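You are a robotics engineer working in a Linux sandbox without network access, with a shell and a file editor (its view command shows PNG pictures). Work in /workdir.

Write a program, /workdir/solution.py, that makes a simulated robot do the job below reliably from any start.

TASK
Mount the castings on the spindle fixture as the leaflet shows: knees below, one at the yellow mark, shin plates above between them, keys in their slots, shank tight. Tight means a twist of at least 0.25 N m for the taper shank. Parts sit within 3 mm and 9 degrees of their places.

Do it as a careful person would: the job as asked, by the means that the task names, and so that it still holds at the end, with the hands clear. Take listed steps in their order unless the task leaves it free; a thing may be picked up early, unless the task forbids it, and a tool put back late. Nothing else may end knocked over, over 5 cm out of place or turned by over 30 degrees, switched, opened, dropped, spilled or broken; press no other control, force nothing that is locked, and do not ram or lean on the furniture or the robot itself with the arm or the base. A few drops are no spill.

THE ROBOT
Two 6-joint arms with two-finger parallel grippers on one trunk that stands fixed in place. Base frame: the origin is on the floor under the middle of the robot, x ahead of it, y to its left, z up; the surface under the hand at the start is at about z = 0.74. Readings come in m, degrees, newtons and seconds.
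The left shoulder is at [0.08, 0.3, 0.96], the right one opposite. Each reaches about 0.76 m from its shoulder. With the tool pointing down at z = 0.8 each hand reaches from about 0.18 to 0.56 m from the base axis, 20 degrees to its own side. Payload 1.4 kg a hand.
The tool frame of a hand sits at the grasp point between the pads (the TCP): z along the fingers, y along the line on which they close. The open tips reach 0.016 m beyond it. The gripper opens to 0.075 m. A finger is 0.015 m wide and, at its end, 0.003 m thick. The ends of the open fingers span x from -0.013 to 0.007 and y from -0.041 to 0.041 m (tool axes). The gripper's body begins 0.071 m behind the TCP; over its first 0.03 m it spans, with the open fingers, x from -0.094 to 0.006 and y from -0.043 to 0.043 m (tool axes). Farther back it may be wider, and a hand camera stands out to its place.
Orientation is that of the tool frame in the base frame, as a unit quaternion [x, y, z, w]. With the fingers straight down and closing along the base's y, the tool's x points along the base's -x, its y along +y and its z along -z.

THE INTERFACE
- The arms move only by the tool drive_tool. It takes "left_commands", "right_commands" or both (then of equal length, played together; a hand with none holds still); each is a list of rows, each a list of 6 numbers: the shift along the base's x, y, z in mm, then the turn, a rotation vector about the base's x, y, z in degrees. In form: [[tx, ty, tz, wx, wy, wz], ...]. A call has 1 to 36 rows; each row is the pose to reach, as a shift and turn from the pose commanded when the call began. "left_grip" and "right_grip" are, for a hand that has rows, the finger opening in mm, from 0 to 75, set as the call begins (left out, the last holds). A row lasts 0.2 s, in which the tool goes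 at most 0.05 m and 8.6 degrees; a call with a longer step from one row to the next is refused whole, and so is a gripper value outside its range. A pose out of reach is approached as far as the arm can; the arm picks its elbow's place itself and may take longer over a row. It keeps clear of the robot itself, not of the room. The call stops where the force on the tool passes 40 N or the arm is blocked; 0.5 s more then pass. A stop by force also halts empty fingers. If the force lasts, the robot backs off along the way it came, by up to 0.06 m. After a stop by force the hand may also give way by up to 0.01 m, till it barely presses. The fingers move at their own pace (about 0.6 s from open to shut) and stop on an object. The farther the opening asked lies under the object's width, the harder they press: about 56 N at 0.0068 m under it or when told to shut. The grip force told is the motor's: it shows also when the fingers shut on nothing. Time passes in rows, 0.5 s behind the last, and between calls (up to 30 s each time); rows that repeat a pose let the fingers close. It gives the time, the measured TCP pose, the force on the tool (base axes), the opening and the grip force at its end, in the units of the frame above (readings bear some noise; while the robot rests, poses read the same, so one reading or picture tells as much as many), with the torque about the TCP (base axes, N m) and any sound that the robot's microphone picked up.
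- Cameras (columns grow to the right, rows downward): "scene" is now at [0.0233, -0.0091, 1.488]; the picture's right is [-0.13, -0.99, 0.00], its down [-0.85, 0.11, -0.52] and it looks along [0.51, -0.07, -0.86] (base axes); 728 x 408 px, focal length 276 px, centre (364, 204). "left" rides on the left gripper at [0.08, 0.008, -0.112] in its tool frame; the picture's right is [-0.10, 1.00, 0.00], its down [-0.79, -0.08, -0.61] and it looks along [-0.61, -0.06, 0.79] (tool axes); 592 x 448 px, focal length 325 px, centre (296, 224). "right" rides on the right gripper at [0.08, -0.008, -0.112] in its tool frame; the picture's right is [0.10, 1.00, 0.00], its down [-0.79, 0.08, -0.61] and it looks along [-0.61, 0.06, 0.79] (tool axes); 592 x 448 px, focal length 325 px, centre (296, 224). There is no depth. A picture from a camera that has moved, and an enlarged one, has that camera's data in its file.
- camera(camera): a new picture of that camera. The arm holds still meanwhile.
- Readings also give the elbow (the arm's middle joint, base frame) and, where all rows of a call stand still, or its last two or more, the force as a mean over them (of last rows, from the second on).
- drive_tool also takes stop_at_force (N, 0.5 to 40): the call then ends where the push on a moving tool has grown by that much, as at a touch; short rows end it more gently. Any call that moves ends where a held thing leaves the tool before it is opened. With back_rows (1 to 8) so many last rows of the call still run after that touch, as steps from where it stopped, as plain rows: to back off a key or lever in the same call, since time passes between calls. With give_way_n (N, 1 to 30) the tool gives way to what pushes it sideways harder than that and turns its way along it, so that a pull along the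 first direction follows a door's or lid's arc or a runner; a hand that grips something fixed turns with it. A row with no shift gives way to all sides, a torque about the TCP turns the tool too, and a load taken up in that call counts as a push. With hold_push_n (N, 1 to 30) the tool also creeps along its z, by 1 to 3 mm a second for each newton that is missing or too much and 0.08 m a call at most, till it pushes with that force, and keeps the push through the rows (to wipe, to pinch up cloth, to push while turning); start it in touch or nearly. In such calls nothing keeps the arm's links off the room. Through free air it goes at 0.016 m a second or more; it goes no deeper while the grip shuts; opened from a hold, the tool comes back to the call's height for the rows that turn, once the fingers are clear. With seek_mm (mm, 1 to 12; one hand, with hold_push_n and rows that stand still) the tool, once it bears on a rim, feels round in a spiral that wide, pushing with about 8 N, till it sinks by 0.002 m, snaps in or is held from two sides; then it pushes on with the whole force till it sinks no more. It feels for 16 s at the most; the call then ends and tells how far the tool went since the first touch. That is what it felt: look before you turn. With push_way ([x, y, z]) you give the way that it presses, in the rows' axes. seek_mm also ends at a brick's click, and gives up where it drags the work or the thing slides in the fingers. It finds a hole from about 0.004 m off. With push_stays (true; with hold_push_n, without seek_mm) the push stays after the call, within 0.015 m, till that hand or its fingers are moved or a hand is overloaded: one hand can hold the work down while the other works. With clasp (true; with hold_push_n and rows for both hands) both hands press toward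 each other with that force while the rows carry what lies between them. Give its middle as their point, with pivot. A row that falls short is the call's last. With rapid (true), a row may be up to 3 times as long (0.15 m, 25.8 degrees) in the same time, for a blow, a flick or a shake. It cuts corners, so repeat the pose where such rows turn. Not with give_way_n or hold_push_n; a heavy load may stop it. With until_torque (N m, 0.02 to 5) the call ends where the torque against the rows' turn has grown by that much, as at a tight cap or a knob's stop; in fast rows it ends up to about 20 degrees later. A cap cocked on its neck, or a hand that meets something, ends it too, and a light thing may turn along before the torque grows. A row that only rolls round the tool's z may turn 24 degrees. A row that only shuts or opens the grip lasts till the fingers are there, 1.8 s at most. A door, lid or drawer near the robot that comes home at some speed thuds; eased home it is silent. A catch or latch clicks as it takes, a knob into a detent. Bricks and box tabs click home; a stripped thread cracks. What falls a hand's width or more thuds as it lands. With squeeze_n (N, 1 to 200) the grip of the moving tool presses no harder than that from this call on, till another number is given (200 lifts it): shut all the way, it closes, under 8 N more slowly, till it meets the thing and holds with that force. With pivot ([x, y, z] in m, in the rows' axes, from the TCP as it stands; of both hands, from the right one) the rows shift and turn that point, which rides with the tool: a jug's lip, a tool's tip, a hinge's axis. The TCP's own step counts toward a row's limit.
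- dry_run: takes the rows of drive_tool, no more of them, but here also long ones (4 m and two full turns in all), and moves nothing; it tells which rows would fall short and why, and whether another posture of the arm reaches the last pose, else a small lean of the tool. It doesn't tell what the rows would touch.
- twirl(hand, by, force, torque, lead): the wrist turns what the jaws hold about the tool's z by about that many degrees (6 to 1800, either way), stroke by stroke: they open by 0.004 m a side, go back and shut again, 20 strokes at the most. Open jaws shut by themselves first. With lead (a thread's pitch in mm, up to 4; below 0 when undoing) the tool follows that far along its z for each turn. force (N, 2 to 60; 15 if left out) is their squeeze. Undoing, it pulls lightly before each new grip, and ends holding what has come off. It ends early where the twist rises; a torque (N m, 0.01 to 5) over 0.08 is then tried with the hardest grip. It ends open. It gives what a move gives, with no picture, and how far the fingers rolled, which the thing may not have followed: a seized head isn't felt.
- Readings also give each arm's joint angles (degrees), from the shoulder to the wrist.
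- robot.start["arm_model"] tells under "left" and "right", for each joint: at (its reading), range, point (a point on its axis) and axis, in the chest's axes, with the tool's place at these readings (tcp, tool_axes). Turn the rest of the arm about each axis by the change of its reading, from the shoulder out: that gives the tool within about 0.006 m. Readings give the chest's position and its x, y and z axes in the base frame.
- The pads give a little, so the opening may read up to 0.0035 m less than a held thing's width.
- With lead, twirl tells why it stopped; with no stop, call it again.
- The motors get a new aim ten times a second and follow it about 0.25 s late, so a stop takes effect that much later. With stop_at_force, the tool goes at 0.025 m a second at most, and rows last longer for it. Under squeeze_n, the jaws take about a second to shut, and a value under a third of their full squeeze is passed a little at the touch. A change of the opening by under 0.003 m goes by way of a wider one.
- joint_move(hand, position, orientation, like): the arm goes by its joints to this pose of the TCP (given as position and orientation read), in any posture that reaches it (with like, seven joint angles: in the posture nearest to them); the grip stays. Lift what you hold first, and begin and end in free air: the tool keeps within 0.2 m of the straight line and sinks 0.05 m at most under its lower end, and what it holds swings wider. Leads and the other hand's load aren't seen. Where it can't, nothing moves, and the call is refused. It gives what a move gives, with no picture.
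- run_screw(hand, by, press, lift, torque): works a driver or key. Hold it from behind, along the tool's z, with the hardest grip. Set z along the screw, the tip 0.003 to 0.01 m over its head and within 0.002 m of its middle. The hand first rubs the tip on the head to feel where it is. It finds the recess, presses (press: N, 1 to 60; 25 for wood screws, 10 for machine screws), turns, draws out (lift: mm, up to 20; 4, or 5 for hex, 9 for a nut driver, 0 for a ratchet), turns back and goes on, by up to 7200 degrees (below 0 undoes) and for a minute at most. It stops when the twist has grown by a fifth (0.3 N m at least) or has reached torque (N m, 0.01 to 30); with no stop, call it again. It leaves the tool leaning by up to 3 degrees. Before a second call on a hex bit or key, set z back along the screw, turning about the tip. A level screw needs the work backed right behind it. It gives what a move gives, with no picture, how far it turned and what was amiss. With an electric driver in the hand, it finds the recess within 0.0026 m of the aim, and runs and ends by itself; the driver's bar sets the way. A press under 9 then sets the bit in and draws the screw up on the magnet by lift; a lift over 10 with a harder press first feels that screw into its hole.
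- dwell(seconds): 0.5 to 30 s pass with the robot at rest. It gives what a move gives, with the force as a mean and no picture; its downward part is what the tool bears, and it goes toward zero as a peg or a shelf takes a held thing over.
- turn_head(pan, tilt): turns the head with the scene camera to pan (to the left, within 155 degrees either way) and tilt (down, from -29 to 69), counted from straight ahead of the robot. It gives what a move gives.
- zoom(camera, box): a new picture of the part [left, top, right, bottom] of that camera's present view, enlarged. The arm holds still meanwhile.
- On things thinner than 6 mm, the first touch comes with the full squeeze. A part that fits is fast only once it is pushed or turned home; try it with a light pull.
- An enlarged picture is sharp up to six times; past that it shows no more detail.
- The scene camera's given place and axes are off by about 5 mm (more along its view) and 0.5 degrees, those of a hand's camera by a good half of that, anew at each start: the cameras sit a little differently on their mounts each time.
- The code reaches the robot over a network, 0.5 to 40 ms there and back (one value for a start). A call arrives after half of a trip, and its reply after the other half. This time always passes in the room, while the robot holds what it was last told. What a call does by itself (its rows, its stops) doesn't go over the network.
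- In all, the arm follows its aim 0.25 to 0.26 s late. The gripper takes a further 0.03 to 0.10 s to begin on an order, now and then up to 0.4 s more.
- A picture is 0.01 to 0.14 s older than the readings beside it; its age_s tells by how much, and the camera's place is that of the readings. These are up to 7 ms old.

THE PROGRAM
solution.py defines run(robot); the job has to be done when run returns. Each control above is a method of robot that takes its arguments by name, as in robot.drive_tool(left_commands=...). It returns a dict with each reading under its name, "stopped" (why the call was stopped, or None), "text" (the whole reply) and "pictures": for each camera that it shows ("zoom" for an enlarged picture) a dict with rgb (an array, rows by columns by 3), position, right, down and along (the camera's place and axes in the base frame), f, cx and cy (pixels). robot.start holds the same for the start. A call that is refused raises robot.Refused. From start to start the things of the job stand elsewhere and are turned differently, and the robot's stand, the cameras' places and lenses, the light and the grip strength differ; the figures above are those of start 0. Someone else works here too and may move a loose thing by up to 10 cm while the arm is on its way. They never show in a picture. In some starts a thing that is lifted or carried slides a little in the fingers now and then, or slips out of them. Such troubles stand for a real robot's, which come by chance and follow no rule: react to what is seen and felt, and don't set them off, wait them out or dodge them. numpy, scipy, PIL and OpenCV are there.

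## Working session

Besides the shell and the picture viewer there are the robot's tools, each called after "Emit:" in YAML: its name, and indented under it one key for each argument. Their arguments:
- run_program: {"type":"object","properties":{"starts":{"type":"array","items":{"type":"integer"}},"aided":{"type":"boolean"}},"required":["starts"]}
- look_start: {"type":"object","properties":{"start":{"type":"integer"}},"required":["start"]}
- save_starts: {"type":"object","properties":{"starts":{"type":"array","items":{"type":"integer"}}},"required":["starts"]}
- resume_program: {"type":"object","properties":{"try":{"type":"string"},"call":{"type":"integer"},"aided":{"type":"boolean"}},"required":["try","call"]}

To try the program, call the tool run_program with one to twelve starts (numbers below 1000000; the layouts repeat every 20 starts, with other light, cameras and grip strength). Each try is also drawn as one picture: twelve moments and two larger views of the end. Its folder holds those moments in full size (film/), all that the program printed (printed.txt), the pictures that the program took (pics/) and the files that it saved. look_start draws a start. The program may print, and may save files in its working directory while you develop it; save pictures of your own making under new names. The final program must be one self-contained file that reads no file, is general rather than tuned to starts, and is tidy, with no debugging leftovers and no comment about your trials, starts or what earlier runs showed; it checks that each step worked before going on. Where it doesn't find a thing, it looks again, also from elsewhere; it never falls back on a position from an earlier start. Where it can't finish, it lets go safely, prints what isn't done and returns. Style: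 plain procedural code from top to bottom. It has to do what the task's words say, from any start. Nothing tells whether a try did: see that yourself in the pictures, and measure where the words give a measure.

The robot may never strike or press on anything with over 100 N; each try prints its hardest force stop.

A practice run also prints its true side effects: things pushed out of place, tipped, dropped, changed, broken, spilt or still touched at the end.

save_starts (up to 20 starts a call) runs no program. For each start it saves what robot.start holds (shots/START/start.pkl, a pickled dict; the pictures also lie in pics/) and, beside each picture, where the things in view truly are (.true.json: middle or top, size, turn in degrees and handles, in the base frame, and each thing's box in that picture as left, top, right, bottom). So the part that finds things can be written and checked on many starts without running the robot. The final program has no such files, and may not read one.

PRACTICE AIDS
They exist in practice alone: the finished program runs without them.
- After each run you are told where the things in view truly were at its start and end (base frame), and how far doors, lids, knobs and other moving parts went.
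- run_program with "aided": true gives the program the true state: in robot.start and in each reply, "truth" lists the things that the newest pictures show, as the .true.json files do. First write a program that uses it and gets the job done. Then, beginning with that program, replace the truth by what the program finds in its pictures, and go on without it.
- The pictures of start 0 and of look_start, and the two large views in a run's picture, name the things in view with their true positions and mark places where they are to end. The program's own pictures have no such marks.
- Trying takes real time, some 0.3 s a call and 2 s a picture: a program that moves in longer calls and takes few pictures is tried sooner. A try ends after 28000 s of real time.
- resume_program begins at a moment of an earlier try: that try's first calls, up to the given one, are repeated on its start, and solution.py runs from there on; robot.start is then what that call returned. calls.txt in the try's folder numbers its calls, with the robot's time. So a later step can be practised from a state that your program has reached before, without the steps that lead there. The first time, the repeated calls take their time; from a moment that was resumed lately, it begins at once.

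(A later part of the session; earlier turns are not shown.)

```bash
cd /workdir; cat src/70_look.py
```

```text
# ---------------------------------------------------------------- looking

def camera_pose(picture):
    axes = np.array([picture["right"], picture["down"], picture["along"]]).T
    return pose(np.array(picture["position"]) * 1000, Rotation.from_matrix(axes).as_matrix())


def view_of(picture, T, hands=()):
    return dict(rgb=picture["rgb"], f=picture["f"], centre=np.array([picture["cx"], picture["cy"]]) - 0.5, T=T, hands=list(hands), levels={})


def start_arm(robot, hand):
    """Sets up a hand's state; the fingers in its own picture tell how its camera is mounted."""
    T, picture = reading(robot.start, hand), robot.start["pictures"][hand]
    view, opening = view_of(picture, inv(T) @ camera_pose(picture)), robot.start[hand + "_grip_width"] * 1000
    fingers, upper, fits = gripper_things(np.eye(4), opening)[:2], dict(view, rgb=view["rgb"][:330], levels={}), []
    for depth in (-10, -5, 0, 5, 10):
        D = pose(depth * view["T"][:3, 2])
        D = search(reduced(upper, 1), moved(D, fingers), 12)[0] @ D
        E, share, _ = align([upper], moved(D, fingers), spread(4, 4, 0.05, 0.05), scales=(1.2, 0.6, 0.3, 0.3))
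        fits.append((share, E @ D))
    share, D = max(fits, key=lambda fit: fit[0])
    log("mount", hand, share, D[:3, 3])
    ARMS[hand] = dict(read=T, command=T, aim=T, sent=inverse(hand, T), trim=np.zeros(6), lead=np.zeros(6), play=np.zeros(6),
                      opening=opening, part=None, lens=view, mount=inv(D) @ view["T"])
    forget_errors(hand)


def aim(view, hand):
    view.update(T=tool(hand) @ ARMS[hand]["mount"], hands=[thing for each in HANDS for thing in gripper_things(tool(each), ARMS[each]["opening"])])
    return view


def snap(robot, hand, point, size):
    """A picture from a hand's camera that spans so many mm round the point."""
    lens = aim(ARMS[hand]["lens"], hand)
    frame = np.array(lens["rgb"].shape[1::-1])
    half = frame / 2 * np.clip(lens["f"] * size / norm(point - lens["T"][:3, 3]) / frame[1], 1 / 6, 0.999)
    centre = np.clip(project(lens, point), half, frame - half)
    return aim(view_of(robot.zoom(camera=hand, box=np.r_[centre - half, centre + half].tolist())["pictures"]["zoom"], None), hand)


def take_bearings(view, hand, landmarks, rough=False):
    """Learns the arm's errors from where the landmarks show in its camera's view (a Kalman step). False if they don't show.

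    If they fit poorly and none of them can have been moved, it trusts less what it has learnt so far, and seeks them more widely."""
    arm, A = ARMS[hand], error_effect(hand)
    shapes, others = things(landmarks), things(apart_from(*landmarks))
    points = outline(view, shapes, others + view["hands"], 1000)[0]
    if len(points) < 40:
        return True
    centre, plenty = np.median(points, 0), len(points) > 400
    least, best, shown = 0.34 if plenty else 0.45, None, False
    A[:3] += np.cross(A[3:].T, centre - tool(hand)[:3, 3]).T
    for distrust in (0, 0.003, 0.1) if plenty and all(part.get("mounted") for part in landmarks) else (0,):
        doubt = arm["doubt"] + distrust * np.diag(ERROR_SPREAD ** 2)
        S = A @ doubt @ A.T
        reach = 3 * np.sqrt(np.trace(S[:3, :3]))
        D = search(reduced(view, level_for(view, centre, 1.3)), shapes, reach, others + view["hands"])[0] if reach > 9 else np.eye(4)
        first = np.linalg.solve(np.linalg.cholesky(S), S[:, :3] @ np.linalg.solve(S[:3, :3], D[:3, 3]))
        scales = (4, 2.6, 1.3, 1.3, 0.6, 0.3)[0 if rough else 1 if distrust else 3:]
        D, share, firm = align([view], shapes, np.linalg.cholesky(S), others, centre, scales, first)
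        log("bearings", hand, share, apply(D, centre) - centre, rotvec(D) / RAD, "reach", reach, len(points))
        shown |= share > 0.3
        if share > max(least, 0.43 if distrust else 0):
            least, best = share + 0.04, (doubt, S, np.r_[apply(D, centre) - centre, rotvec(D)], firm)
        if share > 0.46:
            break
    if best:
        doubt, S, change, firm = best
        firm = np.linalg.solve(np.eye(6) + firm @ (S + spread(0.2, 0.2, 0.1, 0.1) ** 2), firm) * (not rough)
        arm["error"] = arm["error"] - doubt @ A.T @ np.linalg.solve(S, change)
        arm["doubt"] = doubt - doubt @ A.T @ (firm + firm.T) / 2 @ A @ doubt
        aim(view, hand)
        if arm["part"]:
            arm["part"]["T"] = tool(hand) @ arm["hold"]
    return shown


def measure(views, part, doubt, reach=0, centre=None, guesses=()):
    """Corrects a part's pose from the views; False if they don't show it there.

    Unless it fits amply well, the guesses at how it may have moved are tried too."""
    others, least, fits = things(apart_from(part)), SEEN[part["kind"]], []
    for guess in (np.eye(4), *guesses):
        shapes = moved(guess, things([part]))
        shifts = [search(reduced(view, level_for(view, middle(part), 0.8)), shapes, reach, others + view["hands"])[0] for view in views if reach]
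        for D in [np.eye(4)] + [D for D in shifts if norm(D[:3, 3]) > 2]:
            E, share, _ = align(views, moved(D, shapes), doubt, others, centre, (1.2, 0.6, 0.3, 0.3))
            fits.append((share, E @ D @ guess))
        share, D = max(fits, key=lambda fit: fit[0])
        if share > least + 0.12:
            break
    log("measure", part["kind"], share, apply(D, middle(part)) - middle(part), rotvec(D) / RAD, views=views, part=part, D=D)
    if share > least:
        part["T"] = D @ part["T"]
    return share > least


def looking_pose(point, way, slope, distance):
    """The tool pose in which its camera looks past the fingers at the point, in that direction and so steeply down."""
    T = turn(Z, way) @ turn(Y, 105 + slope)
    return shifted(T, point - distance * rot(Z * way * RAD) @ rot(Y * slope * RAD) @ X - apply(T, (80, 0, -112)))


def watch(robot, hand, points, others, keep_off=(), sides=(), distances=(330, 400, 470)):
    """Puts a hand where its camera sees the points past the other things, and not along the given directions.

    It keeps off the other arm, also in the given poses of that arm's tool."""
    centre, now = points.mean(0), tool(hand)
    tools = np.array([now] + [looking_pose(centre, *each) for each in itertools.product(range(-120, 121, 10), (20, 30, 40, 52), distances)])
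    tree = obstacles(PARTS, *(arm_points(other(hand), T) for T in (tool(other(hand)), *keep_off)))
    costs = 2 * shortfall(leeway(hand, tools), 3, 15)
    k = np.flatnonzero(np.isfinite(costs))
    costs[k] += 3 * shortfall(np.minimum(*clearances(hand, tools[k], 75, tree, 80)), 42, 80)
    for k in np.flatnonzero(np.isfinite(costs)):
        lens = dict(ARMS[hand]["lens"], T=tools[k] @ ARMS[hand]["mount"])
        ray = centre - lens["T"][:3, 3]
        lost = hidden(lens["T"][:3, 3], points - 14 * unit(ray), others + gripper_things(tools[k], 75)) | ~inside(lens, project(lens, points), 25)
        costs[k] += 6 * lost.mean() + norm(ray) / 200 + norm(tools[k, :3, 3] - now[:3, 3]) / 1000 + 0.4 * (k > 0)
        costs[k] += max([4 * (unit(ray) @ side) ** (2 * len(sides) ** 2) for side in sides], default=0)
    log("watch", hand, costs.min(), costs[0])
    for k in costs.argsort()[:min(np.isfinite(costs).sum(), 30)]:
        if k == 0:
            return
        if arms_gap(hand, route(hand, tools[k], 75)).min() > min(35, arms_gap(hand, now) - 3):
            travel(robot, hand, tools[k], 75)
            return
    park(robot, hand)


def park(robot, hand):
    """Swings a hand aside, out of the head camera's view of the table."""
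    T = turn(Z, -72 * SIDE[hand], (170, -620 * SIDE[hand], 1000)) @ turn(Y, 160)
    if norm(difference(T, tool(hand))[:3]) > 40:
        travel(robot, hand, T)


def make_way(robot, hand, T, further=()):
    """Sends the other hand aside if it is in this one's way to T, or of its further poses."""
    if arms_gap(hand, np.array([T, *further])).min() < 40 or arms_gap(hand, route(hand, T)).min() < 35:
        park(robot, other(hand))


def overview(robot):
    """An enlarged view of the whole table from the head, with the hands aside."""
    for hand in HANDS:
        park(robot, hand)
    picture = robot.start["pictures"]["scene"]
    frame = np.array(picture["rgb"].shape[1::-1])
    size = frame * picture["f"] / 1200
    corners = [frame / 2 + size * (i, j) for j in (-1, 0) for i in (-1.5, -0.5, 0.5)]
    tiles = [robot.zoom(camera="scene", box=np.r_[corner, corner + size].tolist())["pictures"]["zoom"] for corner in corners]
    view = stitched([view_of(tile, camera_pose(tile)) for tile in tiles])
    return view | (PARTS[0]["head"] if PARTS else regions(reduced(view, 1)))


def find_fixture(robot):
    """Finds the fixture and its yellow mark. As it stands level on the table, it tells how the head camera truly sits."""
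    for pan, tilt in ((0, 58), (0, 54), (12, 60), (-12, 60)):
        robot.turn_head(pan=pan, tilt=tilt)
        view = overview(robot)
        for fixture in find(view, "fixture", 1, []):
            seen = align([view], things([fixture]), spread(5, 8, 0.7, 1), scales=(1.3, 0.7, 0.7))[0] @ fixture["T"]
            level = turn(Z, np.arctan2(seen[1, 0], seen[0, 0]) / RAD, on_level(view, project(view, seen[None, :3, 3]), TABLE)[0])
            view["T"] = level @ inv(seen) @ view["T"]
            PARTS.append(dict(kind="fixture", T=level, mounted=True, head={key: view[key] for key in ("T", "table", "foreign")}))
            CLUTTER.append(clutter(view))
            return view
    return None


def missing(kind):
    return COUNT[kind] - sum(part["kind"] == kind for part in PARTS)


def survey(robot, view=None, doubted=None):
    """Checks the loose parts from the head camera, and finds those that stand elsewhere now, except of a doubted kind."""
    view = view or overview(robot)
    PARTS[:] = [part for part in PARTS if part.get("mounted") or not part.get("lost")]
    for part in [part for part in PARTS if not part.get("mounted")]:
        others = apart_from(part)
        if hidden(view["T"][:3, 3], outline(view, things([part]), (), 200)[0], things(others)).mean() < 0.5:
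            if align([view], things([part]), spread(2, 0.3, 0.2, 3), things(others), scales=(1.3, 0.7, 0.7))[1] < SEEN[part["kind"]]:
                PARTS[:] = others
    for kind in COUNT:
        PARTS.extend(find(view, kind, missing(kind) * (kind != doubted), PARTS))
    log("survey", [(kind, missing(kind)) for kind in COUNT if missing(kind)], views=[view])
    return view


def wide_view(robot, hand, spot, sides=()):
    """A hand's view of the surroundings of a spot, from another side than those given."""
    park(robot, other(hand))
    watch(robot, hand, grid(25, 25) + spot, things(PARTS), (), sides, (260, 320, 400))
    view = snap(robot, hand, spot, 450)
    take_bearings(view, hand, PARTS)
    return view


def close_views(robot, spot, size):
    """Views of a spot from three sides, by the nearer hand; of the whole stack by both."""
    near, views = HANDS[int(spot[1] < 0)], []
    for hand in (near, near, other(near) if norm(spot[:2] - PARTS[0]["T"][:2, 3]) < 5 else near):
        wide_view(robot, hand, spot, [unit(spot - view["T"][:3, 3]) for view in views])
        views.append(snap(robot, hand, spot, size))
    return views


def hiding_places(robot, view, kind):
    """Where a missing part may be: at what the overview leaves unexplained, on the stack, or behind it."""
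    places, stack = spots(view, kind, PARTS)[:8], apply(PARTS[0]["T"], (75 if STACK[0] and not STACK[DECKS[1]] else 130) * Z)
    yield from places[:1] + [stack] * any(STACK)
    if places:
        fits = matches([view], kind, places, PARTS, attitudes(kind, False) + attitudes(kind, True))
        yield from [np.r_[middle(fit)[:2], places[0][2]] for k, fit in enumerate(fits)
                    if all(norm(middle(fit) - middle(better)) > 30 for better in fits[:k])][:2]
    behind = PARTS[0]["T"][:3, 3] + (70, 0, 20)
    for hand in HANDS:
        seen = spots(wide_view(robot, hand, behind, [X]), kind, PARTS)
        yield from [spot for spot in seen if norm(spot - behind) < 150 and norm(np.concatenate(CLUTTER) - spot).min() > 25][:2]
    yield from places[1:5] + [stack]


def way_round(views, part, lead=0):
    """The part's pose, or one that is half a turn from it and looks much alike, if that explains more edges by the given lead."""
    shape, others, fits = SHAPES[part["kind"]], things(apart_from(part)), []
    for axis, bonus in ((0 * Z, lead), (Z if part["kind"] in CASTINGS else X, 0)):
        T = part["T"] @ about(shape["middle"] * Z, np.r_[0, 0, 0, np.pi * axis])
        D, share, _ = align(views, [(shape, T)], spread(1.5, 1.5, 2, 2), others, scales=(1.2, 0.6, 0.3, 0.3))
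        edges = sum(len(outline(view, [(shape, D @ T)], others + view["hands"], 3000)[0]) for view in views)
        fits.append(((share - 0.35) * edges + bonus, D @ T))
    log("NOTE way round" if fits[1][0] > fits[0][0] - lead else "way round", part["kind"], *[fit[0] for fit in fits])
    return max(fits, key=lambda fit: fit[0])[1]


def hunt(robot, view, kind):
    """Looks closely at place after place for a missing part, standing or fallen."""
    visited = []
    for spot in hiding_places(robot, view, kind):
        if all(norm(spot - before) > 20 for before in visited):
            visited.append(spot)
            views = close_views(robot, spot, 2 * SHAPES[kind]["radius"] + (170 if spot[2] > TABLE + ALOFT else 90))
            part = max((matches(views, kind, [spot], PARTS, attitudes(kind, fallen))[0] for fallen in (False, True)), key=lambda fit: fit["score"])
            part["T"] = way_round(views, part)
            log("NOTE hunt", kind, spot, part["score"], middle(part), part["T"][2, 2], views=views)
            if part["score"] > SEEN[kind] + 0.1 * (kind not in CASTINGS) and measure(views, part, spread(2, 2, 3, 3)):
                PARTS.append(part)
                return True
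    return False


def find_missing(robot, view):
    for kind in COUNT:
        while missing(kind) and kind != "tray" and hunt(robot, view, kind):
            pass


def calibrate(robot, hand):
    """Looks at the fixture from a few sides to learn the arm's errors. It begins anew if the views don't agree."""
    centre, fixed = PARTS[0]["T"][:3, 3] + 40 * Z, [part for part in PARTS if part.get("mounted")]
    bearing = np.arctan2(*(centre - ROOT[hand])[1::-1]) / RAD
    park(robot, other(hand))
    for aside in (0, 6, -6):
        forget_errors(hand)
        corrections = []
        for way, steepest in ((45, 50), (0, 50), (20, 35)):
            tools = np.array([looking_pose(centre, bearing + aside + SIDE[hand] * way, slope, 380) for slope in range(steepest, 24, -5)])
            travel(robot, hand, tools[leeway(hand, tools).clip(max=12).argmax()], 75)
            view, before = snap(robot, hand, centre, 400), tool(hand)
            shown = take_bearings(view, hand, fixed, rough=True) and take_bearings(view, hand, PARTS)
            corrections.append(norm(difference(tool(hand), before)[:3]) if shown else np.inf)
        log("NOTE calibrate" if max(corrections[1:]) > 8 else "calibrate", hand, *corrections)
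        if max(corrections[1:]) < 12:
            break
    park(robot, hand)
```

```bash
cd /workdir; cat src/80_act.py
```

```text
# ---------------------------------------------------------------- picking and placing

# How much a part that bears others may have shifted, and how far around it is sought.
PLAY = dict(deck=(spread(0.03, 0.03, 0.3, 1), 0), bush=(spread(0.7, 0.3, 0.3, 2), 0), tray=(spread(2, 0.3, 0.1, 1), 10))


def set_grip(robot, hand, opening, **options):
    drive(robot, hand, [ARMS[hand]["command"]], opening, **options)


def follow_decks(views, leaving_out):
    """A deck has some play on the hexagon: measures how each has turned, with all that it bears. True if that is much."""
    turned = False
    for deck in [part for part in STACK if part and part["kind"] == "deck"]:
        places = [(part, apply(inv(deck["T"]), middle(part))) for part in apart_from(PARTS[0], leaving_out)]
        group = [part for part, place in places if norm(place[:2]) < 80 and 0 < place[2] < 62]
        D, share, _ = align(views, things(group), spread(0.01, 0.01, 0.01, 1.5), things(apart_from(*group)), deck["T"][:3, 3], (1.3, 0.6, 0.3))
        if abs(rotvec(D)[2]) > 0.3 * RAD: log("deck", share, rotvec(D)[2] / RAD, (rotvec(D @ deck["T"] @ inv(PARTS[0]["T"]))[2] / RAD + 30) % 60 - 30)
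        if share > 0.33:
            turned |= abs(rotvec(D)[2]) > 0.4 * RAD
            for part in group:
                part["T"] = D @ part["T"]
    return turned


def look(robot, hands, point, leaving_out=None, size=200):
    """Views of the point from the hands' cameras, set right on the parts around it. A free hand's view counts only if these show in it."""
    views = [snap(robot, hand, point, size) for hand in hands]
    near_stack = norm(point[:2] - PARTS[0]["T"][:2, 3]) < 90
    landmarks = [part for part in apart_from(leaving_out) if part.get("mounted") or not near_stack]
    for _ in range(3):
        useful = [take_bearings(view, hand, landmarks) or ARMS[hand]["part"] for view, hand in zip(views, hands)]
        if not (near_stack and follow_decks(views, leaving_out)):
            break
    return list(itertools.compress(views, useful)) or views


def close_on(robot, grip, T, back):
    """Brings the open fingers to T and shuts them. If they miss the part, they go back the way they came."""
    hand = grip["hand"]
    glide(robot, hand, [shifted(T, 35 * back), T], 10)
    settle(robot, hand, T, 1.7, 4)
    log("pick off", difference(tool(hand), T)[:3])
    if norm(difference(tool(hand), T)[:3]) < 5:
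        set_grip(robot, hand, 0)
        log("width", ARMS[hand]["opening"], grip["width"], difference(tool(hand), T)[:3])
        if max(grip["width"] - 5, 1.2) < ARMS[hand]["opening"] < grip["width"] + 3:
            return True
        set_grip(robot, hand, grip["opening"])
    glide(robot, hand, [shifted(T, 45 * back)], 10)
    return False


def way_out(hand, T):
    """Tool poses that lift the held part by 45 mm; a fallen one goes sideways out from under whatever hangs over it."""
    arm = ARMS[hand]
    tree = obstacles(apart_from(arm["part"]))
    points = apply(T, np.r_[hand_points(arm["opening"]), apply(arm["hold"], thinned(SHAPES[arm["part"]["kind"]]["skin"], 4))])

    def cost(via):
        path = np.r_[np.linspace(0 * via, via, 5)[1:], np.linspace(via, (*via[:2], 45), 8)[1:]]
        gaps = tree.query(points + path[:, None], distance_upper_bound=3)[0]
        return np.maximum(3 - gaps, 0).sum(1) @ norm(np.diff(path, axis=0, prepend=0)) + 5 * norm(via[:2])

    via = 22 * Z
    if has_fallen(arm["part"]["T"]) and cost(via) > 40:
        via = min((grid(45, 9)[:, None] + np.outer((4, 11, 22), Z)).reshape(-1, 3), key=cost)
    if via[:2].any(): log("NOTE way out", via, cost(via), cost(22 * Z))
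    return [shifted(T, via), shifted(T, (*via[:2], 45))]


def tray_share(view, tray):
    """The share of the tray's edges that the view shows about where it stood."""
    others = things(apart_from(tray))
    D = search(reduced(view, level_for(view, middle(tray), 1.3)), things([tray]), 12, others + view["hands"], level=True)[0]
    return align([view], moved(D, things([tray])), spread(3, 2, 0.5, 2), others, scales=(1.3, 1.3, 0.6))[1]


def lift(robot, hand, T, before):
    """Lifts the part that is held at T. If a casting jams in its cup so that the tray comes along, both are set down again."""
    arm, part, seat = ARMS[hand], ARMS[hand]["part"], ARMS[hand]["part"]["origin"]
    glide(robot, hand, way_out(hand, T), 8)
    log("lifted", part["kind"], difference(tool(hand), shifted(T, 45 * Z))[:3], arm["trim"] / (1, 1, 1, RAD, RAD, RAD))
    for tray in PARTS:
        if tray["kind"] == "tray" and arm["part"] and norm(apply(tray["T"], CUPS) - seat[:3, 3]).min() < 8:
            shares = [tray_share(view, tray) for view in (before, snap(robot, hand, seat[:3, 3], 240))]
            log("NOTE tray" if min(shares) < 0.5 else "tray", *shares)
            if shares[0] > 0.55 and shares[1] < 0.4:
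                work_in(robot, dict(part=part, placer=hand, seat=seat, site=dict(support=None, rims=[CUP_DEPTH])))
                release(robot, hand)
                part["lost"] = tray["lost"] = True


def pick(robot, part, grip):
    """Grasps the part and lifts it, unless it is on the spindle already."""
    hand, arm = grip["hand"], ARMS[grip["hand"]]
    grasp = inv(part["T"]) @ grip["T"] @ grip["G"]
    back = ways_back(part["T"] @ grasp, grip["slant"])
    hover = shifted(part["T"] @ grasp, 45 * back)
    make_way(robot, hand, hover, [part["T"] @ grasp])
    if not travel(robot, hand, hover, grip["opening"]):
        return False
    trim(hand, hover, 0.5)
    views = look(robot, [hand], middle(part))
    seen = measure(views, part, spread(4, 0.5, 0.5, 0.01 if part["kind"] in ROUND else 8), 8)
    T = part["T"] @ grasp
    if leeway(hand, T) < -2.5 or clearances(hand, T[None], grip["opening"], obstacles(apart_from(part)))[1].min() < 3:
        log("NOTE beyond reach", leeway(hand, T))
        return False
    if not (seen and close_on(robot, grip, T, back)):
        part["lost"] = not on_spindle(part)
        return False
    arm.update(part=part, hold=inv(grip["G"]), width=arm["opening"])
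    part["origin"] = T @ arm["hold"]
    if not on_spindle(part):
        lift(robot, hand, T, views[0])
    return arm["part"] is part


def hand_over(robot, part, grip):
    """Passes the part to the other hand in the air."""
    taker, giver, T = grip["hand"], other(grip["hand"]), grip["T"] @ grip["G"]
    park(robot, taker)
    if not (travel(robot, giver, grip["T"] @ inv(ARMS[giver]["hold"])) and travel(robot, taker, T @ pose(-110 * Z), grip["opening"])):
        return False
    for distance in (50, 30):
        glide(robot, taker, [T @ pose(-distance * Z)], 12)
        settle(robot, taker, T @ pose(-distance * Z), 2.5, 1)
        if not (ARMS[giver]["part"] and meet(robot, giver)):
            return False
        T = part["T"] @ grip["G"]
    if not close_on(robot, grip, T, -T[:3, 2]):
        return False
    release(robot, giver, -60 * tool(giver)[:3, 2])
    ARMS[taker].update(part=part, hold=inv(grip["G"]), width=ARMS[taker]["opening"])
    glide(robot, taker, [T @ pose(-40 * Z)], 12)
    return ARMS[taker]["part"] is part


def measure_hold(views, hand):
    """Measures how the part has shifted and swung between the fingers."""
    arm, T = ARMS[hand], tool(hand) @ pose(8 * Z)
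    doubt = block_diag(T[:3, :3], T[:3, :3]) @ np.diag([3, 1, 3, 1.5 * RAD, 6 * RAD, 1.5 * RAD])
    swings = [T @ turn(Y, a) @ inv(T) for a in (12, -12, 24, -24, 36, -36, 50, -50)]
    seen = measure(views, arm["part"], doubt, 6, T[:3, 3], swings)
    arm["hold"] = inv(tool(hand)) @ arm["part"]["T"]
    return seen


def meet(robot, giver):
    """Both hands look at the part that one of them holds, and the other takes its bearings from it."""
    part = ARMS[giver]["part"]
    own, facing = (snap(robot, hand, middle(part), 150) for hand in (giver, other(giver)))
    measure_hold([own], giver)
    ARMS[other(giver)]["doubt"][REST, REST] += spread(2.5, 2.5, 0.5, 0.5) ** 2
    take_bearings(facing, other(giver), [part])
    return measure_hold([own, facing], giver)


def spiral(T, centre, radius, degrees):
    """Poses that spiral out from T and back, while they twist to and fro about the centre."""
    return [about(centre, np.sin(a / 8) ** 0.7 * np.r_[radius * np.cos(a), radius * np.sin(a), 0, 0, 0, degrees * RAD * np.sin(a / 2)]) @ T
            for a in np.linspace(1, 8 * np.pi - 1e-6, 24)]


def seated(move, height=0):
    """The tool pose that holds the part so high above its seat."""
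    support = move["site"]["support"]
    return shifted((support["T"] if support else np.eye(4)) @ move["seat"] @ inv(ARMS[move["placer"]]["hold"]), height * Z)


def off_seat(move):
    """How far the held part is from its seat."""
    hold = ARMS[move["placer"]]["hold"]
    return difference(tool(move["placer"]) @ hold, seated(move) @ hold)


def line_up(robot, move):
    """Measures how the part sits in the fingers, and where its site is. False if it can't go in as it is held."""
    hand, part, support = move["placer"], move["part"], move["site"]["support"]
    views = look(robot, HANDS if support else [hand], part["T"][:3, 3], part)
    if support and support is not PARTS[0] and not measure(views, support, *PLAY[support["kind"]], support["T"][:3, 3]):
        support["lost"] = True
        return False
    seen = measure_hold(views, hand)
    log("off", off_seat(move) / (1, 1, 1, RAD, RAD, RAD), ARMS[hand]["trim"] / (1, 1, 1, RAD, RAD, RAD))
    if norm(rotvec(ARMS[hand]["hold"] @ move["grips"][-1]["G"])) < 8 * RAD:
        return seen
    tools = np.array([seated(move, 2), seated(move, move["site"]["rims"][0] + 5)])
    gaps = clearances(hand, tools, ARMS[hand]["width"] + 8, obstacles(apart_from(part)))
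    log("NOTE swung", rotvec(ARMS[hand]["hold"] @ move["grips"][-1]["G"]) / RAD, np.min(gaps), leeway(hand, tools).min())
    return seen and np.min(gaps) > 2 and leeway(hand, tools).min() > -3


def work_in(robot, move):
    """Lowers the part into its site, in short steps past each rim. Where it bears, it is pressed lightly and worked about."""
    hand, arm, rims = move["placer"], ARMS[move["placer"]], move["site"]["rims"]
    stalls, stride, height = 0, 8, off_seat(move)[2]
    while arm["part"] and stalls < 3 and height > 1.8 + 0.6 * stalls:
        rim = max([0, *(rim for rim in rims if rim < height + 5)])
        goal = max(min(rim - 4, height - 6), height - stride, -2.5)
        glide(robot, hand, [seated(move, goal)], 2 + (height - goal) / 8)
        log("down", goal, off_seat(move) / (1, 1, 1, RAD, RAD, RAD))
        stride = min(2 * stride, 26)
        if off_seat(move)[2] > max(goal + 3, 1.8):
            poses = spiral(seated(move, off_seat(move)[2] - 1), move["part"]["T"][:3, 3], 2.5 + stalls, 3 + 3 * stalls)
            glide(robot, hand, poses, 2 + stalls, press=2.5 + stalls / 2)
            log("eased", off_seat(move) / (1, 1, 1, RAD, RAD, RAD))
            stride = 7
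        stalls = stalls + 1 if off_seat(move)[2] > height - 2.5 else 0
        height = min(height, off_seat(move)[2])
    return height < 3.2


def release(robot, hand, away=40 * Z):
    """Lets go where the hand is, and draws it away."""
    T = tool(hand)
    glide(robot, hand, [T], 4)
    ARMS[hand]["part"] = None
    glide(robot, hand, [T], 4, min(ARMS[hand]["opening"] + 14, 75))
    glide(robot, hand, [shifted(T, away)], 10)


def insert(robot, move):
    """Lines the held part up with its site by sight, and lets it in."""
    hand, arm, depth = move["placer"], ARMS[move["placer"]], move["site"]["rims"][0]
    for _ in range(4):
        if off_seat(move)[2] > depth - 4:
            glide(robot, hand, [seated(move, depth + 10)], 8)
            settle(robot, hand, seated(move, depth + 10), 2.5, 1)
        if not (arm["part"] and line_up(robot, move)):
            return False
        if off_seat(move)[2] > depth - 4 and depth:
            glide(robot, hand, [seated(move, depth + 3)], 4)
            settle(robot, hand, seated(move, depth + 3), 1.2, 2)
            log("settled", off_seat(move) / (1, 1, 1, RAD, RAD, RAD))
        if work_in(robot, move):
            return True
    return False


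def centre_deck(robot, move):
    """With the casting that it still holds in its bush, the hand turns the deck to the middle of its play on the hexagon."""
    hand, deck, push = move["placer"], move["site"]["deck"], 0
    for _ in range(5):
        look(robot, HANDS, move["part"]["T"][:3, 3], move["part"])
        off = (rotvec(deck["T"] @ inv(PARTS[0]["T"]))[2] / RAD + 30) % 60 - 30
        log("NOTE deck yaw", off, push)
        if abs(off) < 1 or not ARMS[hand]["part"]:
            break
        push = np.clip((push if push * off < 0 else -np.sign(off)) - off, -6, 6)
        glide(robot, hand, [about(deck["T"][:3, 3], np.r_[0, 0, 0, 0, 0, push * RAD]) @ seated(move, 1)], 2)
    if push:
        glide(robot, hand, [seated(move)], 2)


def sits(robot, part, site, wanted, views):
    """Measures where the part has come to rest; True if it is down at the wanted pose. If it seems not to be, it is looked at from more sides."""
    guesses = [part["T"] @ inv(wanted), *(pose(rim * Z) for rim in site["rims"] if rim > 0)]
    turns = slice(3, 5 if part["kind"] in ROUND else 6)
    for closer in (False, True):
        part["T"] = wanted
        views = close_views(robot, middle(part), 200) if closer else views
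        seen = measure(views, part, spread(1, 1.5, 1.5, 4), 5, guesses=guesses)
        if seen and part["kind"] == "bush":
            part["T"] = way_round(views, part, 30)
        part["lost"], off = not seen and "dropped", difference(part["T"], wanted)
        log("PLACED", part["kind"], off[:3], off[3:] / RAD)
        if seen and norm(off[:2]) < 0.7 * site["play"] and -6 < off[2] < 2.7 and norm(off[turns]) < site["play"] * RAD:
            if site["support"] is PARTS[0]:
                part["T"] = changed(site["T"], off * (0, 0, part["kind"] == "shank", 0, 0, 1))
            return True
    return False


def watch_site(robot, move):
    """Sends the free hand to watch the site."""
    hand, site = move["placer"], move["site"]
    points = apply(move["end"], grid(10, 10)) + (site["rims"][0] + 3) * Z
    around = things(apart_from(move["part"])) + gripper_things(seated(move, site["rims"][0] + 5), ARMS[hand]["width"])
    own_side = unit(move["end"][:3, 3] - (seated(move) @ ARMS[hand]["mount"])[:3, 3])
    watch(robot, other(hand), np.r_[points, points + 15 * Z], around, [seated(move, up) for up in (0, 60, site["rise"] + 20)], [own_side])


def place(robot, move):
    """Brings the held part to its site and lets go of it there. If it doesn't go in at all, the hand keeps it."""
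    hand, part, site, arm = move["placer"], move["part"], move["site"], ARMS[move["placer"]]
    move["seat"] = inv(site["support"]["T"]) @ move["end"] if site["support"] else move["end"]
    if not (on_spindle(part) and site["support"] is PARTS[0]):
        make_way(robot, hand, seated(move, site["rise"]), [seated(move)])
        if not travel(robot, hand, seated(move, site["rise"])):
            return False
        trim(hand, seated(move, site["rise"]), 0.7)
    if site["support"]:
        watch_site(robot, move)
    if insert(robot, move):
        if "deck" in site and sum(bool(each) for each, kind in zip(STACK, ORDER) if kind == part["kind"]) == 2:
            centre_deck(robot, move)
    elif arm["part"]:
        if not site["support"]:
            work_in(robot, move)
        elif off_seat(move)[2] > site["rims"][0] - 4:
            glide(robot, hand, [shifted(tool(hand), 25 * Z)], 8)
            return False
    if arm["part"] and part["kind"] == "shank" and site["support"]:
        start_thread(robot, hand)
    release(robot, hand)
    wanted = seated(move) @ arm["hold"]
    return sits(robot, part, site, wanted, look(robot, HANDS if site["support"] else [hand], apply(wanted, SHAPES[part["kind"]]["middle"]), part))


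def put_aside(robot, hand, upright, tried=np.eye(4)):
    """Sets the held part down, rather not where that was just tried: upright at a stop, or else on the table as it is held, or where it was picked."""
    arm, part = ARMS[hand], ARMS[hand]["part"]
    tree, grip = obstacles(apart_from(part)), dict(G=inv(arm["hold"]), width=arm["width"])
    turns = [(turn(Z, a) @ turn(Y, lean) @ arm["hold"])[:3, :3] for a in range(-90, 91, 30) for lean in (180, 160, 140)]
    lying = [resting(part["kind"], R, spot, []) for spot in free_places(part, tree) for R in turns]
    sites = stops(part, tree) if upright else [on_table(T) for T in (*lying, part["origin"])]
    ends = [(site, site["T"] @ S) for site in sites for S in symmetries(part["kind"])[:None if upright else 1]]
    tools = np.array([T @ grip["G"] for _, T in ends]).reshape(-1, 4, 4)
    costs = stroke_costs(hand, tools, np.full(len(tools), opening_for(arm["width"])), 45, tree)
    costs += [6 * (norm(T[:3, 3] - tried[:3, 3]) < 20) for _, T in ends]
    costs[-1:] += 10 * (not upright)
    log("NOTE aside", upright, costs.min(initial=99))
    if np.isfinite(costs).any():
        site, end = ends[costs.argmin()]
        place(robot, dict(part=part, placer=hand, site=site, end=end, grips=[grip]))


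def carry_out(robot, move):
    """One move: a part is picked, passed from hand to hand if need be, and placed."""
    part, (first, *later) = move["part"], move["grips"]
    done = pick(robot, part, first) and all(hand_over(robot, part, grip) for grip in later) and place(robot, move)
    for hand, upright in itertools.product(HANDS, (True, False)):
        if ARMS[hand]["part"]:
            put_aside(robot, hand, upright, move["end"])
    return done
```

```bash
cd /workdir; cat src/55_find.py src/85_screw.py; cat exp/devrun.py; cat tools/b.sh
```

```text
# ---------------------------------------------------------------- finding the parts on the table

ALOFT = 45     # a part whose middle is higher above the table lies on the stack


def on_level(view, pixels, z):
    """Where the rays through the pixels come down to the height z."""
    rays = np.c_[(pixels - view["centre"]) / view["f"], np.ones(len(pixels))] @ view["T"][:3, :3].T
    return view["T"][:3, 3] + rays * (z - view["T"][2, 3]) / rays[:, 2:]


def stitched(tiles):
    """Two rows of three enlargements as one view, with their exposures evened out."""
    def join(a, b):
        return np.concatenate([a, b * np.median(a[-2:].sum(0) / (b[:2].sum(0) + 0.1), 0)])
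    rows = [functools.reduce(join, [tile["rgb"].astype("f4").swapaxes(0, 1) for tile in tiles[k:k + 3]]).swapaxes(0, 1) for k in (0, 3)]
    return dict(tiles[0], rgb=join(*rows), levels={})


def covered(view, parts, grow):
    """The pixels that the parts account for: all of a small part, the edges and labels of one that may bear others."""
    mask = np.zeros(view["rgb"].shape[:2], "u1")
    for shape, T in things(parts) + view["hands"]:
        if "labels" in shape:
            mask[tuple(project(view, outline(view, [(shape, T)], (), 3000)[0]).round().astype(int).T[::-1])] = 1
        for face in project(view, apply(T, shape.get("labels", shape["faces"]))).round().astype("i4"):
            cv2.fillConvexPoly(mask, face, 1)
    return cv2.dilate(mask, np.ones((grow, grow))) > 0


def morphed(mask, operation, size):
    return cv2.morphologyEx(mask.astype("u1"), operation, np.ones((size, size))) > 0


def colours(view):
    """Where the view is yellow, red and blue, and where it has edges."""
    red, green, blue = cv2.split(view["rgb"] / np.median(view["rgb"][::8, ::8], (0, 1)))
    return np.minimum(red, green) > 1.15 * blue, red > 1.25 * green, blue > 1.12 * red, norm(view["slope"]) > 6


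def hull(mask):
    return cv2.fillConvexPoly(np.zeros(mask.shape, "u1"), cv2.convexHull(np.argwhere(mask)[:, ::-1]), 1) > 0


def regions(view):
    """The free table top in an overview, and the bulky white or yellow things that stand at its back."""
    labels = cv2.connectedComponents((~morphed(norm(view["slope"]) > 2.5, cv2.MORPH_CLOSE, 7)).astype("u1"), connectivity=4)[1]
    central = labels[tuple(project(view, grid(100, 4) * (1, 4, 0) + (460, 0, TABLE)).astype(int).T[::-1])]
    bare = np.isin(labels, central[central > 0])
    white = morphed(view["rgb"][..., 1] > 1.13 * np.median(view["rgb"][bare, 1]), cv2.MORPH_CLOSE, 7).astype("u1")
    white[0] = 1
    cv2.drawContours(white, cv2.findContours(white, cv2.RETR_EXTERNAL, cv2.CHAIN_APPROX_SIMPLE)[0], -1, 1, -1)
    yellow = morphed(morphed(colours(view)[0], cv2.MORPH_OPEN, 3), cv2.MORPH_CLOSE, 51)
    foreign = np.zeros(bare.shape, bool)
    for mask, size in ((white, 31), (yellow, 5)):
        labels = cv2.connectedComponents(morphed(mask, cv2.MORPH_OPEN, size).astype("u1"))[1]
        for k in set(labels[:40].ravel()) - {0}:
            foreign |= hull(labels == k)
    return dict(table=morphed(hull(bare), cv2.MORPH_ERODE, 5) & ~morphed(foreign, cv2.MORPH_DILATE, 11), foreign=foreign)


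def patches(full, kind, known):
    """Patches of the kind's colour, or else of edges, that neither the known parts nor the foreign things account for."""
    view = reduced(full, 1)
    mask = colours(view)[dict(fixture=0, tray=1, deck=2).get(kind, 3)] & full.get("table", True) & ~covered(view, known, 5)
    mask = morphed(mask, cv2.MORPH_CLOSE, 9)
    labels = cv2.connectedComponents(mask.astype("u1"))[1]
    labels *= morphed(mask, cv2.MORPH_OPEN, 3)
    return [np.argwhere(labels == k)[:, ::-1] for k in np.flatnonzero(np.bincount(labels.ravel()) > 25)[1:]]


def spots(full, kind, known):
    """Places where a part of this kind may be, those with the broadest patches first. On the shiny fixture a patch says less."""
    shape, found = SHAPES[kind], []
    for pixels in patches(full, kind, known):
        points = on_level(reduced(full, 1), pixels, TABLE + (MARK if kind == "fixture" else shape["middle"])[2])
        while len(points) > 25:
            centre = points[points[:, 0].argmin()]
            for _ in range(4):
                near = norm(points - centre) < (shape["radius"] + 8 if kind in ("tray", "deck") else 30)
                centre = points[near].mean(0)
            if near.sum() > (300 if kind in ("tray", "deck") else 30):
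                shiny = bool(known) and (abs(apply(inv(known[0]["T"]), centre)[:2]) < 95).all()
                found.append((near.sum() * np.linalg.eigvalsh(np.cov(points[near].T))[1] / (1 + 4 * shiny), centre))
            points = points[~near]
    return [centre for _, centre in sorted(found, key=lambda spot: -spot[0])]


def resting(kind, R, spot, known):
    """The pose of a part that is turned by R and rests with its middle over the spot."""
    ground = TABLE
    for part in known:
        half, top = dict(fixture=((85, 85), 10), tray=((80, 128), 8)).get(part["kind"], ((0, 0), 0))
        if (abs(apply(inv(part["T"]), spot)[:2]) < half).all():
            ground = TABLE + top
    shape = SHAPES[kind]
    return pose((*(spot - R @ shape["middle"])[:2], ground - (shape["corners"] @ R[2]).min()), R)


def attitudes(kind, fallen):
    """The ways in which a part may be turned: upright, or else lying in any other way."""
    step, sector = dict(fixture=8, tray=5, deck=6).get(kind, 15), 360 // len(symmetries(kind))
    if not fallen:
        return [rot(Z * a * RAD) for a in range(0, sector, step)]
    ups = [(lean, way) for lean in range(18, 181, 18) for way in np.linspace(0, sector, int(sector / 18.1 * np.sin(lean * RAD)) + 2)[1:]]
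    return [rot(Z * a * RAD) @ rot(Y * lean * RAD) @ rot(Z * way * RAD) for lean, way in ups for a in range(0, 360, step)]


def likeness(full, part, share, known):
    """The share of a part's edges that were found, more or less as its shade and its place speak for it."""
    view = reduced(full, 1)
    points = outline(view, things([part]), (), 200)[0]
    free = ~hidden(view["T"][:3, 3], points, things(known) + view["hands"])
    sunk = apply(part["T"], SHAPES[part["kind"]]["corners"])[:, 2].min() < TABLE - 8
    if sunk or free.sum() < 15 or any(norm(middle(part) - middle(other)) < 18 for other in known if other["kind"] != "tray"):
        return 0.0
    u, v = project(view, 0.75 * points[free] + 0.25 * points[free].mean(0)).round().astype(int).T
    shade = np.percentile(view["rgb"][v, u, 1], 70) / np.median(view["rgb"][::8, ::8, 1])
    in_cup = part["kind"] in CASTINGS and part["T"][2, 2] > 0.99 and any(
        norm(apply(tray["T"], CUPS) - part["T"][:3, 3]).min() < 4 for tray in known if tray["kind"] == "tray")
    new = ~covered(view, known, 3)[tuple(project(view, points[free]).round().astype(int).T[::-1])]
    return share * np.interp(new.sum() / len(points), (0, 0.2, 0.45), (0, 0.7, 1)) + 0.12 * in_cup - 0.25 * (part["kind"] == "bush" and shade < 1.1)


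def slid(views, shape, T, ray):
    """The pose along the ray at which the shape fits the views best."""
    shifts, scores = np.outer(np.linspace(-50, 50, 51), ray), np.zeros(51)
    for view in views:
        points, ways = outline(view, [(shape, T)], view["hands"], 150)
        scores += edge_scores(view, points, ways, shifts) if len(points) > 12 else 0
    return shifted(T, shifts[np.argmax((scores + 0.01) * (1 - 0.15 * norm(shifts) / 50))])


def matches(views, kind, places, known, turns):
    """Parts of this kind as they fit the views near the places, the best first. At a high place a part lies on the stack."""
    shape, others = SHAPES[kind], things(known)
    large, aloft, fits = shape["radius"] > 60, places[0][2] > TABLE + ALOFT, []
    coarse = [reduced(view, level_for(view, places[0], 2.6 if large else 1.3)) for view in views]
    coarse = [dict(each, maps=np.where(np.pad(covered(each, known, 3), 1), np.float32(0.3), edge_maps(each))) for each in coarse]
    for view, masked in zip(views, coarse):
        trials = []
        for spot in places:
            here = []
            for R in turns:
                T = pose(spot - R @ (MARK if kind == "fixture" else shape["middle"]), R) if aloft or kind == "fixture" else resting(kind, R, spot, known)
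                D, score = search(masked, [(shape, T)], 90 if aloft else 40 if len(turns) < 300 else 28, (), not aloft, 120)
                here.append((score, D @ T))
            trials += sorted(here, key=lambda trial: -trial[0])[:2 + len(turns) // 50]
        for share, T in sorted(trials, key=lambda trial: -trial[0])[:30]:
            T = T if aloft else resting(kind, T[:3, :3], apply(T, shape["middle"]), [] if large else known)
            doubt = spread(5, 1, 0.2, 10) if T[2, 2] > 0.99 and len(views) == 1 else spread(5, 5, 12, 12)
            T = align([view], [(shape, T)], doubt, others, scales=(2.6 if large else 1.3, 1.3))[0] @ T
            if len(views) > 1:
                T = slid(coarse, shape, T, unit(apply(T, shape["middle"]) - view["T"][:3, 3]))
            D, share, _ = align(views, [(shape, T)], doubt, others, scales=(2.6, 1.3, 0.7, 0.7)[len(views) == 1:])
            fits.append(dict(kind=kind, T=D @ T))
            fits[-1]["score"] = max(likeness(each, fits[-1], share, known) for each in views)
    return sorted(fits, key=lambda part: -part["score"])


def find(view, kind, count, known):
    """Up to so many more upright parts of this kind in the overview."""
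    found = []
    for enough in dict(tray=(0.4, 0.3), knee=(0.6, 0.6)).get(kind, (0.6, 0.52)):
        places = spots(view, kind, known + found)[:30] if len(found) < count else []
        for part in matches([view], kind, places, known + found, attitudes(kind, False)) if places else ():
            if len(found) < count and part["score"] > enough and all(
                    norm(middle(part) - middle(other)) > 0.8 * SHAPES[kind]["radius"] for other in found):
                found.append(part)
    return found


def clutter(full):
    """Points on the near sides of the foreign things."""
    columns = np.flatnonzero(full["foreign"].any(0))[::3]
    rows = len(full["foreign"]) - full["foreign"][::-1, columns].argmax(0)
    feet = on_level(reduced(full, 1), np.c_[columns, rows], TABLE)
    return np.concatenate([feet + (0.15 * z, 0, z) for z in range(0, 200, 6)])


# ---------------------------------------------------------------- screwing the shank down

SHANK_SEAT = 176
TIGHT = 0.5     # N m as read: the 0.25 that are asked for, the friction of the wrist, and a margin


def longest_stroke(shank, hands, choice):
    """The hand and the grasp, with their turns about the shank, that turn it farthest clockwise at one go."""
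    tree, turns = obstacles(apart_from(shank)), np.array([turn(Z, -a) for a in range(0, 720, 5)])
    best = hands[0], choice[0], turns[:0]
    for hand, G in itertools.product(hands, choice):
        good = stroke_costs(hand, pose(shank["T"][:3, 3]) @ turns @ G, np.full(len(turns), 62), 45, tree) < 2
        for ok, indices in itertools.groupby(range(len(turns)), good.__getitem__):
            stroke = turns[list(indices)]
            if ok and len(stroke) > len(best[2]):
                best = hand, G, stroke
    return best


def start_thread(robot, hand):
    """Turns the shank that has just been set on back, and then forward into its thread."""
    arm = ARMS[hand]
    _, G, turns = longest_stroke(arm["part"], [hand], [inv(arm["hold"])])
    tools = pose(apply(PARTS[0]["T"], (arm["part"]["T"][2, 3] - TABLE) * Z)) @ turns @ G
    log("NOTE start thread", len(tools))
    if len(tools):
        make_way(robot, hand, tool(hand), [*tools, *pose(45 * Z) @ tools])
        glide(robot, hand, tools[nearest(tools, tool(hand))::-1], 8, press=3.5)
        glide(robot, hand, tools, 8, press=3.5)


def twist(robot, hand, tools, press):
    """One stroke on the shank, in short steps. It tells if all went well, and if the shank withstood the torque through two steps.

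    The hand lets go while it still twists forward, so that it can't spring back and loosen the shank."""
    arm, firm, well = ARMS[hand], 0, True
    if not glide(robot, hand, tools[nearest(tools, tool(hand))::-1], 8):
        return False, False
    settle(robot, hand, tools[0], 3, 3)
    log("grip", difference(tool(hand), tools[0]) / (1, 1, 1, RAD, RAD, RAD))
    if norm(difference(tools[0], tool(hand))[:3]) > 7:
        return False, False
    set_grip(robot, hand, 0)
    while well and len(tools) and firm < 2:
        step, tools = np.split(tools, [1 if firm else 3])
        well = 28 < arm["opening"] < 45 and glide(robot, hand, step, 8, press=press)
        firm = firm + 1 if well and arm["twist"] > TIGHT else 0
        if arm["twist"] > 0.2: log("NOTE twist", arm["twist"])
    glide(robot, hand, step[-1:] if well else [tool(hand)], 8, 68)
    return well, firm == 2


def screw_down(robot, hand, grips):
    """Works the shank through the grips, stroke by stroke, watched by the other hand.

    True once it is at its seat and has withstood the torque in two strokes running; False if the strokes bring it no farther."""
    shank = STACK[-1]
    tools, heights, firm, well = pose(shank["T"][:3, 3]) @ grips, [shank["T"][2, 3] - TABLE], 0, True
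    hover = shifted(tools[len(tools) // 2], 45 * Z)
    make_way(robot, hand, hover)
    if not travel(robot, hand, hover, 68):
        return False
    watch(robot, other(hand), apply(shank["T"], grid(15, 15) + 8 * Z), things(apart_from(shank)), [*tools[::4], *pose(60 * Z) @ tools[::4]])
    look(robot, [hand], middle(shank), shank)
    settle(robot, hand, hover, 3, 2)
    while well and firm < 2 and (len(heights) < 8 or heights[-1] < heights[-8] - 1):
        well, withstood = twist(robot, hand, pose(shank["T"][:3, 3]) @ grips, 3 * (heights[-1] > SHANK_SEAT + 6))
        measure(look(robot, [other(hand)], middle(shank), shank), shank, spread(0.3, 1.5, 1, 0.01))
        heights.append(shank["T"][2, 3] - TABLE)
        log("height", heights[-1])
        shank["T"] = pose(apply(PARTS[0]["T"], heights[-1] * Z))
        firm = firm + 1 if withstood else 0
    glide(robot, hand, [shifted(tool(hand), 45 * Z)], 10)
    return firm == 2 and heights[-1] < SHANK_SEAT + 2.5


def tighten(robot):
    """Screws the shank tight. If a hand doesn't manage, the other takes over, and the strokes get shorter."""
    hands, (choice, *_, upright) = HANDS, grasps("shank")
    for cut in (0, 1, 4, 4):
        hand, G, turns = longest_stroke(STACK[-1], hands, choice[upright & (choice[:, 2, 2] < -0.3)])
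        log("NOTE stroke", hand, len(turns), np.arccos(-G[2, 2]) / RAD, G[2, 0])
        if len(turns) > 2 * cut + 8 and screw_down(robot, hand, turns[cut:len(turns) - cut] @ G):
            return True
        hands = [other(hand)]
    return False
# development wrapper: logs, checkpoints, resume
import pickle, time as _time, traceback, os
np.set_printoptions(precision=1,suppress=True,linewidth=170)
class Halt(Exception): pass
class Rec:
    def __init__(s,robot,n):
        s.r=robot; s.start=robot.start; s.Refused=robot.Refused; s.f=open('log.pkl','wb'); s.n=n; s.t=robot.start.get('time_s',0); s.put('start',{},robot.start,0); s.last=robot.start; s.truth=None
    def put(s,name,kw,out,dt):
        o=dict(out); o['pictures']={k:{a:b for a,b in v.items() if a!='rgb'} for k,v in out.get('pictures',{}).items()}
        pickle.dump((s.n,name,kw,o,dt),s.f); s.f.flush()
    def __getattr__(s,name):
        def call(**kw):
            t=_time.time(); s.n+=1; out=getattr(s.r,name)(**kw); s.put(name,kw,out,_time.time()-t); s.t=out.get('time_s',s.t)
            if 'left_position' in out: s.last=out
            if out.get('truth'): s.truth=out['truth']
            if out['stopped'] or 'out of reach' in out['text'] or 'ound' in out['text']: log('!!',name,str(out['stopped'])[:80],[l for l in out['text'].split('\n') if not l.startswith(('left','right','chest','time','head','stop'))])
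            return out
        return call
_R=[None]; _LOG=open('log.txt','w'); _N=[0]
def _draw(v,th,others,crop,size=300):
    P,W=outline(v,th,others,1500); px=project(v,P); im=np.clip(v['rgb'][:,:,::-1],0,255).astype('u1')
    if crop is not None:
        q=project(v,crop); c=(q.min(0)+q.max(0))/2; h=(q.max(0)-q.min(0)).max()/2*1.6; s=size/2/h
        im=cv2.warpAffine(im,np.array([[s,0,size/2-s*c[0]],[0,s,size/2-s*c[1]]]),(size,size),flags=cv2.INTER_CUBIC); px=(px-c)*s+size/2
    im=im.copy()
    for u,w in px.round().astype(int):
        if 0<=w<im.shape[0] and 0<=u<im.shape[1]: im[w,u]=(0,255,0)
    return im
def log(*a,views=None,part=None,D=np.eye(4)):
    tag=''
    if views:
        _N[0]+=1; tag=' #%d'%_N[0]
        pickle.dump(dict(views=[dict(v,rgb=cv2.imencode('.jpg',np.clip(v['rgb'],0,255).astype('u1'),[1,97])[1],levels={},hands=[([k for k,s in enumerate((*FINGERS,PALM,CAMERA)) if s is h[0]][0],h[1]) for h in v['hands']]) for v in views],
            parts=[dict(kind=p['kind'],T=p['T'],mounted=p.get('mounted')) for p in PARTS],part=[k for k,p in enumerate(PARTS) if p is part],D=D),open('v%d.pkl'%_N[0],'wb'))
    line=' '.join(str(round(float(x),2)) if isinstance(x,(float,np.floating)) else ' '.join(str(x).split()) for x in a)
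    print(_R[0].n,'%.0f'%_R[0].t,line+tag,file=_LOG,flush=True)
def checkpoint(robot):
    for h in HANDS: ARMS[h]['lens']['levels']={}
    pickle.dump((PARTS,CLUTTER,ARMS,STACK,robot.start),open('state%d.pkl'%robot.n,'wb')); log('checkpoint')
    _N.append(0)
    if robot.n>1150 or sum(map(bool,STACK))>=UNTIL or len(_N)>MOVES+1 or os.path.exists('/workdir/STOP'): raise Halt
_run,_prepare=run,prepare
def prepare(robot):
    if not RESUME: return _prepare(robot)
    P,C,A,S,robot.start=pickle.load(open(RESUME[0],'rb')); PARTS[:]=P; CLUTTER[:]=C; ARMS.update(A); STACK[:len(S)]=S
    for k in DECKS:
        if STACK[k]: c=STACK[k]['T']@symmetries('deck'); STACK[k]['T']=c[nearest(c,site_for(k)['T'])]
    return True
def run(robot):
    _R[0]=Rec(robot,RESUME[1] if RESUME else 0); t=_time.time()
    try: _run(_R[0])
    except Halt: pass
    except Exception: log(traceback.format_exc()); print(traceback.format_exc()[-900:])
    log('END',sum(map(bool,STACK)),'real',_time.time()-t,'cpu',_time.process_time()); print('stack',sum(map(bool,STACK)))
#!/bin/bash
# b.sh UNTIL MOVES [rundir call] : dev build
cd /workdir; R=None; [ -n "$3" ] && R="('/workdir/runs/$3/state$4.pkl',$4)"
echo "UNTIL,MOVES,RESUME=$1,$2,$R" > tmp/cfg.py; rm -f STOP
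tools/mk.sh src/*.py tmp/cfg.py exp/devrun.py $5
```

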